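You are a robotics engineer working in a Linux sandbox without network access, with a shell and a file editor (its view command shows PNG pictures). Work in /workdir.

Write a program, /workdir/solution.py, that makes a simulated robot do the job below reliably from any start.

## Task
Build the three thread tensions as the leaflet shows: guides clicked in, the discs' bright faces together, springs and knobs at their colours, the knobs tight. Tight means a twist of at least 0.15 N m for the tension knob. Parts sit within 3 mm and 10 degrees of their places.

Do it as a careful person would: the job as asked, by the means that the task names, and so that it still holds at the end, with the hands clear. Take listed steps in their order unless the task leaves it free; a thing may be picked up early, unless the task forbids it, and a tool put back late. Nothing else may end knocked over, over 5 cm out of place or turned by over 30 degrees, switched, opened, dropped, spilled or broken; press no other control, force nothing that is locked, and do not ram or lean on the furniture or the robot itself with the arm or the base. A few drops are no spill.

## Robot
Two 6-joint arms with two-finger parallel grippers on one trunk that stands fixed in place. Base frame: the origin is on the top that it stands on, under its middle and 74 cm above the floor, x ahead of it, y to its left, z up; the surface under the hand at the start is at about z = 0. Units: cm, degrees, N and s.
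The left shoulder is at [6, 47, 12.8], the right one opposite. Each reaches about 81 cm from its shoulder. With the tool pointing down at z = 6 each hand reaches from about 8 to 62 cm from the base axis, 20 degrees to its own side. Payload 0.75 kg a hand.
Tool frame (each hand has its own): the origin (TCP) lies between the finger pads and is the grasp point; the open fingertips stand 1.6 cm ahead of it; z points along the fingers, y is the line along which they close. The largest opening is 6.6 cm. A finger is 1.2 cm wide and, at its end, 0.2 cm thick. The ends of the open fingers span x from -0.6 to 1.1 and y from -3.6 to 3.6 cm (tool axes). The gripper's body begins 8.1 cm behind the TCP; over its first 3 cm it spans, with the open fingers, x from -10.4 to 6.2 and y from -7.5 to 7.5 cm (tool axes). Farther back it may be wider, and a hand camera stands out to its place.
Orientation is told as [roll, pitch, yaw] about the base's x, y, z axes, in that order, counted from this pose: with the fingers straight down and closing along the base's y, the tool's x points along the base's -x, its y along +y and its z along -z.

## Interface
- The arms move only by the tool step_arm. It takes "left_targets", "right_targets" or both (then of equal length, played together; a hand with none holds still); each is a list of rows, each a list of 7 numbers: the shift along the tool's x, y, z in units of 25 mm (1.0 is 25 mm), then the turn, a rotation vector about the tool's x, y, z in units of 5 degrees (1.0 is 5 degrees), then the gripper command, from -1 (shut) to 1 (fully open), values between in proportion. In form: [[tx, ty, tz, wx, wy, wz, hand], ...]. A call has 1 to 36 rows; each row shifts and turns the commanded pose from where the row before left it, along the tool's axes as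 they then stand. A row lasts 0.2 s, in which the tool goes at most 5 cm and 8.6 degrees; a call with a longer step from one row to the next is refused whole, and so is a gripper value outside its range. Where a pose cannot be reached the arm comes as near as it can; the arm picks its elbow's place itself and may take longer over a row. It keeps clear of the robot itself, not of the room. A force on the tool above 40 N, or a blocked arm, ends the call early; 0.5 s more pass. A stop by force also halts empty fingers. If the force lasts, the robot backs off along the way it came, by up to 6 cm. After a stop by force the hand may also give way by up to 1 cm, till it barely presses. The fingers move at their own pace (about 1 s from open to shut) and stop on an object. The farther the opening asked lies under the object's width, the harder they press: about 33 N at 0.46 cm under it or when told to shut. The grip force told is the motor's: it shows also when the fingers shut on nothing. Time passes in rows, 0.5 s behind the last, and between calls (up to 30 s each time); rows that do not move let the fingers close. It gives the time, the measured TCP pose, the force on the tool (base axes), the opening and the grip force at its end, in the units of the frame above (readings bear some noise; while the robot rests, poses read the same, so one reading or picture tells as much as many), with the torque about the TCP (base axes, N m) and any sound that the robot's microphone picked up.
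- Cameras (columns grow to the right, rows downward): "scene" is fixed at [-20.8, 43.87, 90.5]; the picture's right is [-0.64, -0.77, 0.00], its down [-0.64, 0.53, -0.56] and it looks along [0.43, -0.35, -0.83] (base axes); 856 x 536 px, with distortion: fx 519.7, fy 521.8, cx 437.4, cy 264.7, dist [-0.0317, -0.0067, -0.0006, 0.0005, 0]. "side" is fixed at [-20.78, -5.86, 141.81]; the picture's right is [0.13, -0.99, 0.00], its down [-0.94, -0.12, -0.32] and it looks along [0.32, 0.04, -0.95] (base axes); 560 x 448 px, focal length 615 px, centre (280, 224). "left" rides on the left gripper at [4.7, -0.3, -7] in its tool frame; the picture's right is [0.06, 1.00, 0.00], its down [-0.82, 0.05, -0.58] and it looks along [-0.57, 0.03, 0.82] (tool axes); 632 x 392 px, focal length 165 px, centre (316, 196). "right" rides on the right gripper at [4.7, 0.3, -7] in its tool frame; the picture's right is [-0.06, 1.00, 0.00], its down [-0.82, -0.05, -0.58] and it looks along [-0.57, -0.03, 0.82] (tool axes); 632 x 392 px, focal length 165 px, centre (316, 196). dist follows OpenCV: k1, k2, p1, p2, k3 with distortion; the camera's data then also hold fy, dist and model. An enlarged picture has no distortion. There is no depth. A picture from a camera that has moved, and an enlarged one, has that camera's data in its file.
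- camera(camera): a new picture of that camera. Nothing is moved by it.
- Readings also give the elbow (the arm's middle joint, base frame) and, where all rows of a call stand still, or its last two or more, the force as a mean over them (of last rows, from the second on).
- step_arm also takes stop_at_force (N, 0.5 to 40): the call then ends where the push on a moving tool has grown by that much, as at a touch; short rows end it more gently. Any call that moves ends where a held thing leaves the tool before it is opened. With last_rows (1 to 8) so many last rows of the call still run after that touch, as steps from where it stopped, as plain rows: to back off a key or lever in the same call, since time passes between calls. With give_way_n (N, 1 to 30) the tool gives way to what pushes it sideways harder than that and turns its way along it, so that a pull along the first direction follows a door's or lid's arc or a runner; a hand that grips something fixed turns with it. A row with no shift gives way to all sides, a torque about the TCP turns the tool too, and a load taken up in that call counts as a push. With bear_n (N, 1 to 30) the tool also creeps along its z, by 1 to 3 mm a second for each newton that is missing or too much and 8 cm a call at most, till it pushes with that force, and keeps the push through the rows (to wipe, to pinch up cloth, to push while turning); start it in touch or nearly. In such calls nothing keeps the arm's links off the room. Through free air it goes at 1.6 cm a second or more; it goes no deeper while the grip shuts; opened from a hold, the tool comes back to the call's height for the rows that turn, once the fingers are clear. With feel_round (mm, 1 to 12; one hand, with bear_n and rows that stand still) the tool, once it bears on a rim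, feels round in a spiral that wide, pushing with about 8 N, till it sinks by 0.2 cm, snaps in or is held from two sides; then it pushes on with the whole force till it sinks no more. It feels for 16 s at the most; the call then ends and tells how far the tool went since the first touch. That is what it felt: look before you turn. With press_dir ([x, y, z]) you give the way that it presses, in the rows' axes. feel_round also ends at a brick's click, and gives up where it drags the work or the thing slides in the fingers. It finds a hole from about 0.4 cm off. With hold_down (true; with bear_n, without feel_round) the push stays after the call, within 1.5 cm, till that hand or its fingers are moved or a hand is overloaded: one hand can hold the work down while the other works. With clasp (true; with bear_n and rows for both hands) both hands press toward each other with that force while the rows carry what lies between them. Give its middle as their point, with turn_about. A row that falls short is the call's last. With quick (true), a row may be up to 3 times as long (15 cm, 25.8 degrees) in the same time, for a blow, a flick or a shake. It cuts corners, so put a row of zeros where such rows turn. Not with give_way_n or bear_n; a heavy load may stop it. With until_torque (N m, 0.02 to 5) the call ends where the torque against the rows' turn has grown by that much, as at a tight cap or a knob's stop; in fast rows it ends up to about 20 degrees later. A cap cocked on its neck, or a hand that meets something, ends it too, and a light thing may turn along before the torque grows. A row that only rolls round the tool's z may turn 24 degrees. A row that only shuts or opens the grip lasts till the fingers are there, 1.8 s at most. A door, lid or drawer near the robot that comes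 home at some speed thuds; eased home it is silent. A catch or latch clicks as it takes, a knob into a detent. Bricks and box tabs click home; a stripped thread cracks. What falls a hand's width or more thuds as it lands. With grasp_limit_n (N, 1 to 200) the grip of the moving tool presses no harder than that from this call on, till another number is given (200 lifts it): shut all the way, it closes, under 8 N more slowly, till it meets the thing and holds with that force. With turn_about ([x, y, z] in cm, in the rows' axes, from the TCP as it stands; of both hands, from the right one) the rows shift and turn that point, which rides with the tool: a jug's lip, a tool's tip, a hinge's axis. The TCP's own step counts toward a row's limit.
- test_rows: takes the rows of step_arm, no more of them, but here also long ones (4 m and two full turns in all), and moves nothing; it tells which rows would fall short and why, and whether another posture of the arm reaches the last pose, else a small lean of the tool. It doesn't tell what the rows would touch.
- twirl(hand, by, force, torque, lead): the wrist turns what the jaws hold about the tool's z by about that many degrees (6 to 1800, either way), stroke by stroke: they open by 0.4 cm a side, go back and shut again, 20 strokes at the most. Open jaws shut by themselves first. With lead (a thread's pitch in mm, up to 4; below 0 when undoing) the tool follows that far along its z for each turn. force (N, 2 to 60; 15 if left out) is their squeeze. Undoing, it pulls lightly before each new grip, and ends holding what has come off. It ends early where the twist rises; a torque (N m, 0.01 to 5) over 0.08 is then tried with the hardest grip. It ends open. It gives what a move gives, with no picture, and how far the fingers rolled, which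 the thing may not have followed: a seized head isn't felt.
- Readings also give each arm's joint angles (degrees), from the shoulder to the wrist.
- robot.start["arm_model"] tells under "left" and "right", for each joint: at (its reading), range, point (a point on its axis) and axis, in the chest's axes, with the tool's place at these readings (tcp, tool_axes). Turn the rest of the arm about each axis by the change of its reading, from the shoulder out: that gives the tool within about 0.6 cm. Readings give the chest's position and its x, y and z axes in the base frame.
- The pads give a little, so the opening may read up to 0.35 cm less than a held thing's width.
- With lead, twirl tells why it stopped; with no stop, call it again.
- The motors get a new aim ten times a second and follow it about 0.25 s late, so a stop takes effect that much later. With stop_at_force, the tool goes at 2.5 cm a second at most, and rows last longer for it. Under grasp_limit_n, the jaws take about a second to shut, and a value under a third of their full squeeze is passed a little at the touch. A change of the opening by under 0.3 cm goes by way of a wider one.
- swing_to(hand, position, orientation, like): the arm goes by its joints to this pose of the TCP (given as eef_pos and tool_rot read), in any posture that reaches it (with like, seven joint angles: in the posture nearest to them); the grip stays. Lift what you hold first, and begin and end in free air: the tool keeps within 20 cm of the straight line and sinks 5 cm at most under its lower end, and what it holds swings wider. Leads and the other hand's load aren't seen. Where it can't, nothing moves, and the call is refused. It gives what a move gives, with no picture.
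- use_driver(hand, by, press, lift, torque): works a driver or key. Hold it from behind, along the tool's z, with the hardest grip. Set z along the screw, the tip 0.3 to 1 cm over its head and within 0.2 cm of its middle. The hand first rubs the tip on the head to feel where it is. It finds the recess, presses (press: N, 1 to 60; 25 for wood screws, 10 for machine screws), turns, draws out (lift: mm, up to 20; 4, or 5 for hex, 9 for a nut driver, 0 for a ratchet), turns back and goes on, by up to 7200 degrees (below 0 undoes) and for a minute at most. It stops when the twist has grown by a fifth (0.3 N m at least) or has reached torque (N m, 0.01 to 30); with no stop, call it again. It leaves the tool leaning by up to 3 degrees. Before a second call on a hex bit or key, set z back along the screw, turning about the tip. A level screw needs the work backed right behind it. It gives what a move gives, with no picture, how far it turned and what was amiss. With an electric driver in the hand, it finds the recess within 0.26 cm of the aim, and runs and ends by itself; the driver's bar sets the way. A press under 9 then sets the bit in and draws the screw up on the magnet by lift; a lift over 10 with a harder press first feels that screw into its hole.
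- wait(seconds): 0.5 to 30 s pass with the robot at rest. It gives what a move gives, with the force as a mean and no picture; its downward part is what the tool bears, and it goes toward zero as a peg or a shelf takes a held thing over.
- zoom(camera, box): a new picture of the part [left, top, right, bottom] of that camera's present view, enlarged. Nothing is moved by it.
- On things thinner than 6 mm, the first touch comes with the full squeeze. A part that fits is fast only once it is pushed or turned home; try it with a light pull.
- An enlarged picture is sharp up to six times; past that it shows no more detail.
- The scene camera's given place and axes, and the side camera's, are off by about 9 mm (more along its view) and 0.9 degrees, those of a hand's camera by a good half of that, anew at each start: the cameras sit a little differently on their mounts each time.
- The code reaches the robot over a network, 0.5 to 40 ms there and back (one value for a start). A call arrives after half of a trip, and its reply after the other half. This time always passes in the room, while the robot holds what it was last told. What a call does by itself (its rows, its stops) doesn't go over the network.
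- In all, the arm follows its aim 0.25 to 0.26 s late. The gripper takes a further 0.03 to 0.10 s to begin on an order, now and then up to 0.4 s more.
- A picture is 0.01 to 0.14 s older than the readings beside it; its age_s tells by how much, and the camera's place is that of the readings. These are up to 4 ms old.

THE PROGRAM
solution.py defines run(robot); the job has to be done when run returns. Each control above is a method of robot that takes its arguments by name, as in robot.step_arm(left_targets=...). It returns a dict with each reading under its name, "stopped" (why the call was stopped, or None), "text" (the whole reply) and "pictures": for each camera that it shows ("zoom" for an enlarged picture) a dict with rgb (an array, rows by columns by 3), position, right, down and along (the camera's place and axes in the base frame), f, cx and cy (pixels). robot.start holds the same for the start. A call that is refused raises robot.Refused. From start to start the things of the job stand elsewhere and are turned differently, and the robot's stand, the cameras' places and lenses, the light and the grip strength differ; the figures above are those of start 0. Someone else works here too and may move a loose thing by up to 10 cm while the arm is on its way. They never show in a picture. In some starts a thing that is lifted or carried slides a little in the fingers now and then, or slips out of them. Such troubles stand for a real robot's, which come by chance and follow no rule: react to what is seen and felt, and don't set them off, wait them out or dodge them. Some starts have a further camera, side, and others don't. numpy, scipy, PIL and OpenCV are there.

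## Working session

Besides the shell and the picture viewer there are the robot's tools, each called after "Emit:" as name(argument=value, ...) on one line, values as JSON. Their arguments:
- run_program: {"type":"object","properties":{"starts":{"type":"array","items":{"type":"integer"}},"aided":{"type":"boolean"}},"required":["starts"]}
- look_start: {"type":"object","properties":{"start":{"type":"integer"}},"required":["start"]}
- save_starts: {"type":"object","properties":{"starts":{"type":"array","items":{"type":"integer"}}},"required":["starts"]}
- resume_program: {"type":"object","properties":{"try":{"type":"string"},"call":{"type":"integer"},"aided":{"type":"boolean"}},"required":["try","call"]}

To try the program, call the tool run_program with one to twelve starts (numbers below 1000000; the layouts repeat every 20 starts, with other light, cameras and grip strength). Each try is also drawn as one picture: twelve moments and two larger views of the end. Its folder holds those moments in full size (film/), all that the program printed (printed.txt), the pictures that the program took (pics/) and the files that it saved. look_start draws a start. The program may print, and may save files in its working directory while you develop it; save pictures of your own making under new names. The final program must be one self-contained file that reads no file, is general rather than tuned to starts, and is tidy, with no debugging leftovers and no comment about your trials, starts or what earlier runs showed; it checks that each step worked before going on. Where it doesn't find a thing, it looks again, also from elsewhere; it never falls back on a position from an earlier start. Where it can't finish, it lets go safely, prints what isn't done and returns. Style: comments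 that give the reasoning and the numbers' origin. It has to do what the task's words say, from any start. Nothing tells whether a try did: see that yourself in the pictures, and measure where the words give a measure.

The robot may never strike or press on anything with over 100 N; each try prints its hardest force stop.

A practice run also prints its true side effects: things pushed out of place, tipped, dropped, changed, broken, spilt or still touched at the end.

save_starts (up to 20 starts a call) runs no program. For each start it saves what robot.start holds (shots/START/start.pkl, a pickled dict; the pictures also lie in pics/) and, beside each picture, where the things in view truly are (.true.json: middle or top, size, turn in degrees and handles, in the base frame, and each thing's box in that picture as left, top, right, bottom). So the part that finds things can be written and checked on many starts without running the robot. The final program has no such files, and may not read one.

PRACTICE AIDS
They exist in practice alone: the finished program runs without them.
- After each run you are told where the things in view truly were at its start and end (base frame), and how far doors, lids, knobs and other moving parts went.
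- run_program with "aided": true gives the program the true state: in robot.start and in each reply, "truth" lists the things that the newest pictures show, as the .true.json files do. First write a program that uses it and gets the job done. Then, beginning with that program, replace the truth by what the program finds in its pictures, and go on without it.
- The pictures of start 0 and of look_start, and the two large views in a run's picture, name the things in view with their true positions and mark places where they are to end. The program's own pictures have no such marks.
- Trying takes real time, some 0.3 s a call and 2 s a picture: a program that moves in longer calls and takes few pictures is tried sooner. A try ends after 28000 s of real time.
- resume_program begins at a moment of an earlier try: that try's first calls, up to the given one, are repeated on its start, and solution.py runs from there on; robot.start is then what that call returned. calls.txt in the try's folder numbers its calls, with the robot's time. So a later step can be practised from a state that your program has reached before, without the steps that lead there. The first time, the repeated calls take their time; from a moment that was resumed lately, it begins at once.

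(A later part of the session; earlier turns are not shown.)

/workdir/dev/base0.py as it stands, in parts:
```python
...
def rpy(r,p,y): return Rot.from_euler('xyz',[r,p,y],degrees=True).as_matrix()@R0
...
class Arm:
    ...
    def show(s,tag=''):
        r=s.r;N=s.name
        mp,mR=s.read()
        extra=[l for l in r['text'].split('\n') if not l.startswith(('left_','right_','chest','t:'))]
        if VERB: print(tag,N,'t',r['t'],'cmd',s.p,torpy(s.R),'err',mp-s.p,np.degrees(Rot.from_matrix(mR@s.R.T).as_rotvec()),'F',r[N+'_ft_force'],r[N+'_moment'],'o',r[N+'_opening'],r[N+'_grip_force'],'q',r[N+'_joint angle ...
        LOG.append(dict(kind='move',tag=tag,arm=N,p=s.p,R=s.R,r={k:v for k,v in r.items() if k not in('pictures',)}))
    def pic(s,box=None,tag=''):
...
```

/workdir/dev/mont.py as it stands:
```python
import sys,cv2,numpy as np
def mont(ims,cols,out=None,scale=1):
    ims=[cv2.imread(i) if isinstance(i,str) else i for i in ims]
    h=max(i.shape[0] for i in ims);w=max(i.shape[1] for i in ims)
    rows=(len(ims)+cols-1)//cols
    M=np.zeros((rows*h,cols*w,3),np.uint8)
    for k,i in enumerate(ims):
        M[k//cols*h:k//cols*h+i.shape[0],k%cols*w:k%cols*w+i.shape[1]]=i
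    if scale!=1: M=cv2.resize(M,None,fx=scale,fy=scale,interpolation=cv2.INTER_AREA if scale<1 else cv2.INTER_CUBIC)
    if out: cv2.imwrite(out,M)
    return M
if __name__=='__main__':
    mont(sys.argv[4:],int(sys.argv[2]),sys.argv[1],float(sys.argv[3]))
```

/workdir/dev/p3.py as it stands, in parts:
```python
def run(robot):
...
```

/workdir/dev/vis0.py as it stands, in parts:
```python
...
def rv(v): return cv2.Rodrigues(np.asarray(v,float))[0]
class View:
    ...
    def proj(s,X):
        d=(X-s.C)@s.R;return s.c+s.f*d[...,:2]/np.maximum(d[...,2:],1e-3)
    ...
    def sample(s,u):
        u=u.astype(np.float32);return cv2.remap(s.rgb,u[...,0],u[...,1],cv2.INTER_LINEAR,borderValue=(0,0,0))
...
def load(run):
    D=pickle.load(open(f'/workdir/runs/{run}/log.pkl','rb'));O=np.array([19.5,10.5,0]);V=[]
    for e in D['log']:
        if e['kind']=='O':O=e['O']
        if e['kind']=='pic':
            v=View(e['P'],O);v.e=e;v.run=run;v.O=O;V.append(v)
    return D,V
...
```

View /workdir/view/m1.jpg

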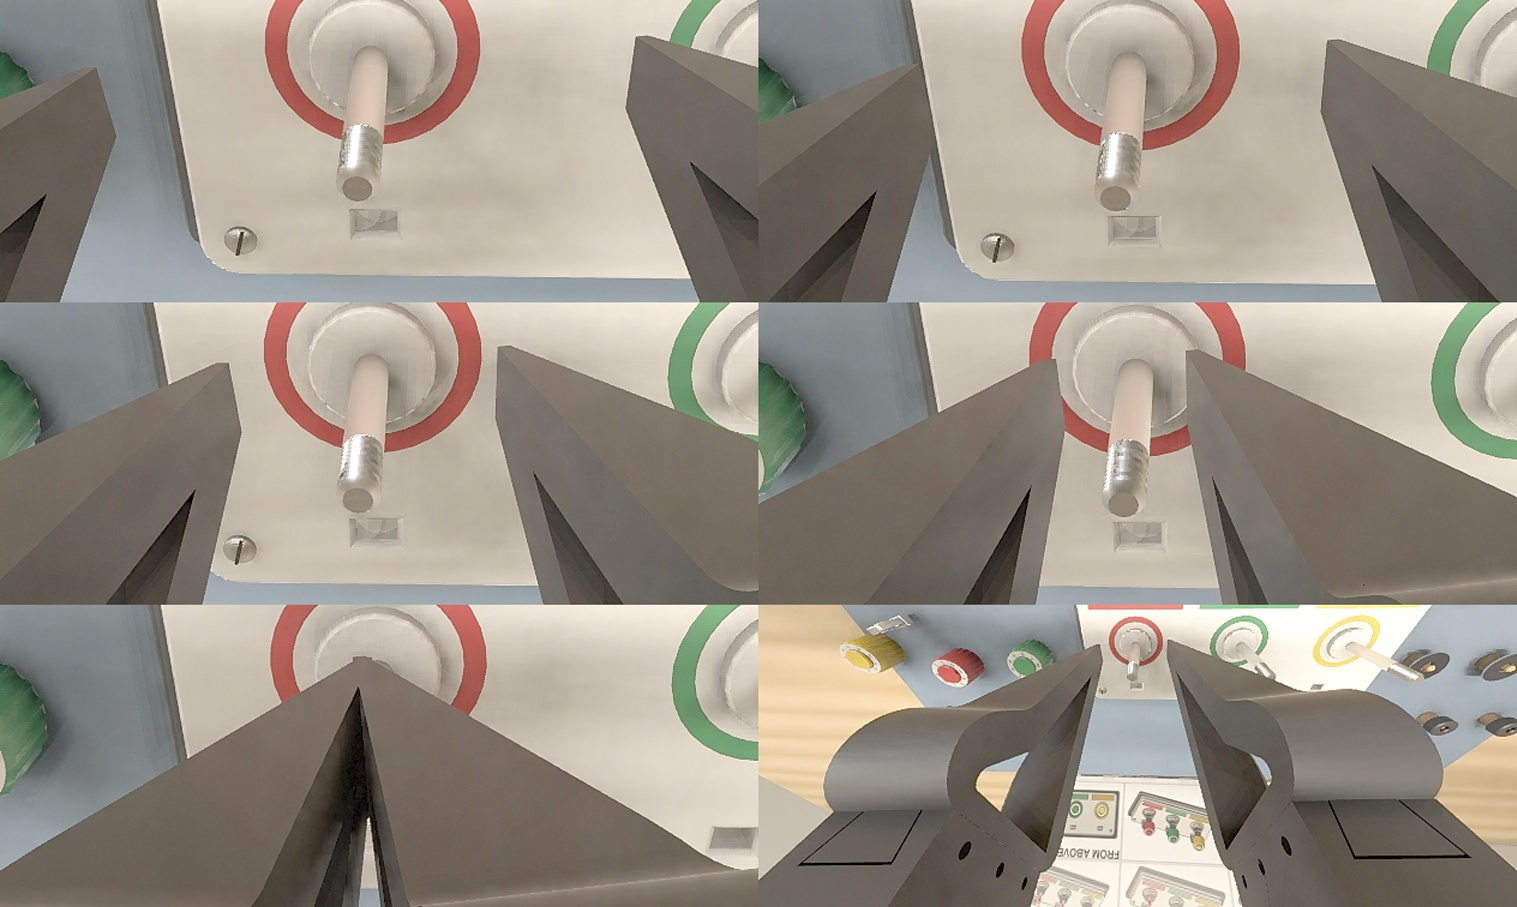

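```bash
cd /workdir/dev; cat > rect.py <<'E'
from vis0 import *
from mont import mont
def rect(v,o,a,b,ha,hb,k=100,gam=1):
    A,B=np.meshgrid(np.arange(-ha*k,ha*k)/k,np.arange(-hb*k,hb*k)/k)
    im=v.sample(v.proj(np.array(o)+A[...,None]*np.array(a)+B[...,None]*np.array(b)))[...,::-1]
    im=np.ascontiguousarray((255*(im/255)**gam).astype(np.uint8))
    for x in np.arange(-10,10.1,.5):
        for y in np.arange(-10,10.1,.5):
            cv2.circle(im,(int((x+ha)*k),int((y+hb)*k)),3 if x==0 and y==0 else 1,(255,0,255),-1)
    return im
def allviews():
    p,poses=pickle.load(open('/workdir/dev/ba.pkl','rb'));i=0;VV={}
    for run in('004_start0','005_start3','005_start18'):
        D,V=load(run);VV[run[9:]]=V
        for v in V:v.C,v.R=poses[i];i+=1
    return VV
def vert(v,o,ha,hb,k=100,gam=1):
    d=np.array(o)-v.C;a=np.cross(d,[0,0,1]);a/=np.linalg.norm(a);return rect(v,o,a,[0,0,-1],ha,hb,k,gam)
if __name__=='__main__':
    VV=allviews();ims=[]
    v=VV['0'][3];ims+=[rect(v,[4.5,-7,3.97],[0,1,0],[1,0,0],1,1,200),vert(v,[.7,-7,7],2,2),rect(v,[.7,-7,4.4],[0,1,0],[1,0,0],2,2)]
    V=VV['18'];c=np.array([14.1,-20.4,.55])-V[0].O;a=np.radians(-116);e=np.array([np.cos(a),np.sin(a),0]);f=np.cross([0,0,1],e)
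    ims+=[rect(V[3],c,e,f,2,2)]
    V=VV['3'];c=np.array([13.4,-9.6,1.5])-V[0].O;ims+=[vert(V[3],c,2,2),vert(V[7],c,2,2)]
    c=np.array([24.8,-32.7,1.5])-V[0].O;ims+=[rect(V[19],c,[1,0,0],[0,-1,0],2,2)]
    ims+=[rect(V[33],[3,-21.8,3.3],[1,0,0],[0,-1,0],4,4,50),vert(V[31],[10,-16,2.5],2,2)]
    ims+=[rect(V[43],[10,21.8,2.9],[1,0,0],[0,-1,0],2,2,gam=.5),rect(V[45],[3.5,21.8,2.4],[1,0,0],[0,-1,0],2,2),rect(V[47],[-3,21.8,2.2],[1,0,0],[0,-1,0],2,2)]
    mont(ims,4,'../view/m1.jpg')
    v=VV['0'][3];r=v.e['r'];tp,tR=np.array(r['right_eef_pos']),rpy(*r['right_tool_rot'])
    mR=rv(np.radians([.19,.54,-.14]))@tR.T@v.R0;mc=np.array([4.72+.34,.27+.21,-7.01])
    print(np.round(tR.T@v.R0,4))
    for o,pts in((6.63,[((97,69),(635,38)),((116,135),(626,108)),((46,194),(690,161)),((89,69),(646,36))]),(3.29,[((229,60.6),(498,44.6)),((241,129.6),(496,115.6))])):
        for ab in pts:
            out=[]
            for u,sg in zip(ab,(-1,1)):
                d=mR@np.r_[((np.array(u)+.5)/1.2-.5+[0,140]-v.c)/v.f,1];out.append(d/d[2])
            t=o/(out[1][1]-out[0][1]);print(o,np.round(mc+out[0]*t,2),np.round(mc+out[1]*t,2))
E
python3 rect.py
```

```text
[[-0.06 -0.82 -0.57]
 [ 1.   -0.05 -0.04]
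 [ 0.   -0.57  0.82]]
6.63 [ 0.74 -3.34  1.81] [0.8  3.29 1.81]
6.63 [-0.22 -3.34  1.8 ] [-0.17  3.29  1.8 ]
6.63 [ 0.4  -3.31 -0.36] [ 0.46  3.32 -0.36]
6.63 [ 0.89 -3.31  1.52] [0.96 3.32 1.52]
3.29 [ 0.8  -1.66  1.75] [0.83 1.63 1.75]
3.29 [-0.18 -1.66  1.72] [-0.15  1.63  1.72]
```

View /workdir/view/m1.jpg

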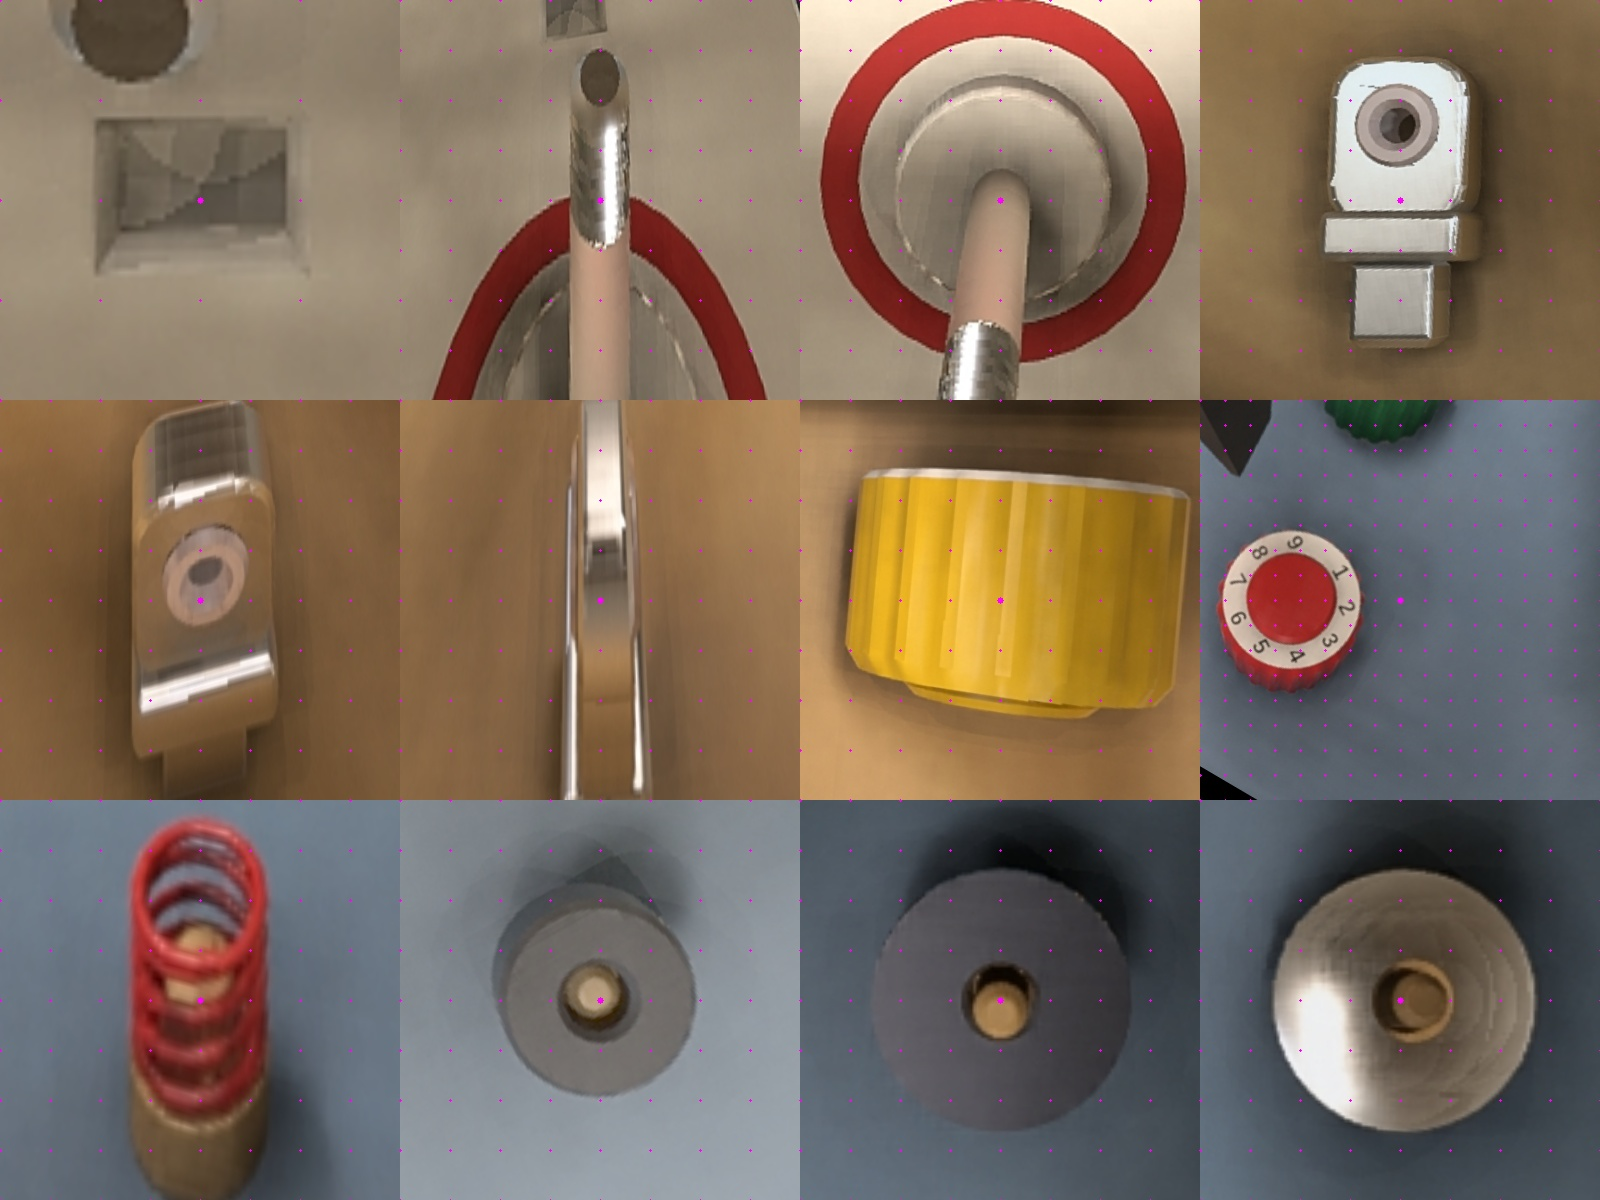

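```bash
cd /workdir/dev; cat > fing.py <<'E'
from rect import *
from scipy.optimize import least_squares
V=allviews()['0'];Z=[V[i] for i in (3,5,7,9)]
v=V[3];r=v.e['r'];tR=rpy(*r['right_tool_rot'])
mR=rv(np.radians([.19,.54,-.14]))@tR.T@v.R0;mc=np.array([4.72+.34,.27+.21,-7.15])
obs=[]
for v in Z:
    g=cv2.GaussianBlur(v.rgb.max(2),(0,0),.7);k=4;g=cv2.resize(g,None,fx=k,fy=k)
    cs,_=cv2.findContours((g<72).astype(np.uint8),cv2.RETR_EXTERNAL,cv2.CHAIN_APPROX_NONE)
    P=(np.vstack([c[:,0] for c in cs if len(c)>800])+.5)/k-.5;obs.append(P[::3])
from scipy.spatial import cKDTree
def lines(x,o):
    xn,xf,sf,t,sx,sy=x[:6];L=[]
    for s in(-1,1):
        y=s*o/2
        L+=[((xn,y,1.6),(xf,y,1.6)),((xf,y,1.6),(xf-2*sf,y,-.4)),((xn,y+s*t,1.6),(xn+2*sx,y+s*(t+2*sy),-.4))]
    return np.array(L)
def res(x):
    out=[]
    for v,P in zip(Z,obs):
        v.R=rv(np.radians([0,0,x[8]]))@mR;v.C=mc+[0,x[6],x[7]];T=cKDTree(P)
        for a,b in lines(x,v.e['r']['right_opening']):
            u=v.proj(a+np.linspace(.1,.9,9)[:,None]*(b-a));t=u[-1]-u[0];n=np.array([-t[1],t[0]])/np.linalg.norm(t)
            out+=list(((P[T.query(u)[1]]-u)@n)*((u[:,0]>3)&(u[:,0]<628)&(u[:,1]<388)))
    return np.array(out)
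x=np.array([.8,-.2,.2,.15,.15,.5,0,0,0])
for fs in(3,1,.3):
    s=least_squares(res,x,loss='cauchy',f_scale=fs);x=s.x;print(np.round(x,3),np.median(abs(s.fun)))
E
python3 fing.py; cd ..; python3 - <<'E'
import sys;sys.path.insert(0,'dev')
from rect import *
ims=[]
for s in range(20):
    st=pickle.load(open(f'shots/{s}/start.pkl','rb'));v=View(st['pictures']['side'])
    A,B=np.meshgrid(np.arange(15,-60,-1/5),np.arange(42,-10,-1/5))
    im=np.ascontiguousarray(v.sample(v.proj(np.stack([B,A,A*0+1.3],-1)))[...,::-1].astype(np.uint8))
    for x in range(-10,41,10):
        for y in range(-60,20,10):cv2.circle(im,((15-y)*5,(42-x)*5),2 if x==y==0 else 1,(255,0,255),-1)
    cv2.putText(im,str(s),(3,14),0,.5,(255,255,255));ims.append(im)
mont(ims,5,'view/m1.jpg')
ims=[]
for s in (2,4,7,14,16):
    st=pickle.load(open(f'shots/{s}/start.pkl','rb'));v=View(st['pictures']['scene'])
    for y in (0,-47):
        A,B=np.meshgrid(np.arange(-20,25,1/6),np.arange(40,-3,-1/6))
        im=np.ascontiguousarray(v.sample(v.proj(np.stack([A,A*0+y,B],-1)))[...,::-1].astype(np.uint8))
        for x in range(-20,26,5):
            for z in range(0,41,5):cv2.circle(im,((x+20)*6,(40-z)*6),3 if x==z==0 else 1,(255,0,255),-1)
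        ims.append(im)
mont(ims[::2]+ims[1::2],5,'view/m2.jpg')
E
```

```text
[ 0.83 -0.19  0.12  0.04  0.23  0.41  0.01 -0.05  0.02] 1.7138236681625614
[ 0.83 -0.2   0.13  0.03  0.21  0.46  0.04 -0.06  0.29] 1.6316358590985787
[ 0.83 -0.21  0.13  0.03  0.21  0.46  0.04 -0.06  0.29] 1.6281134024996833
```

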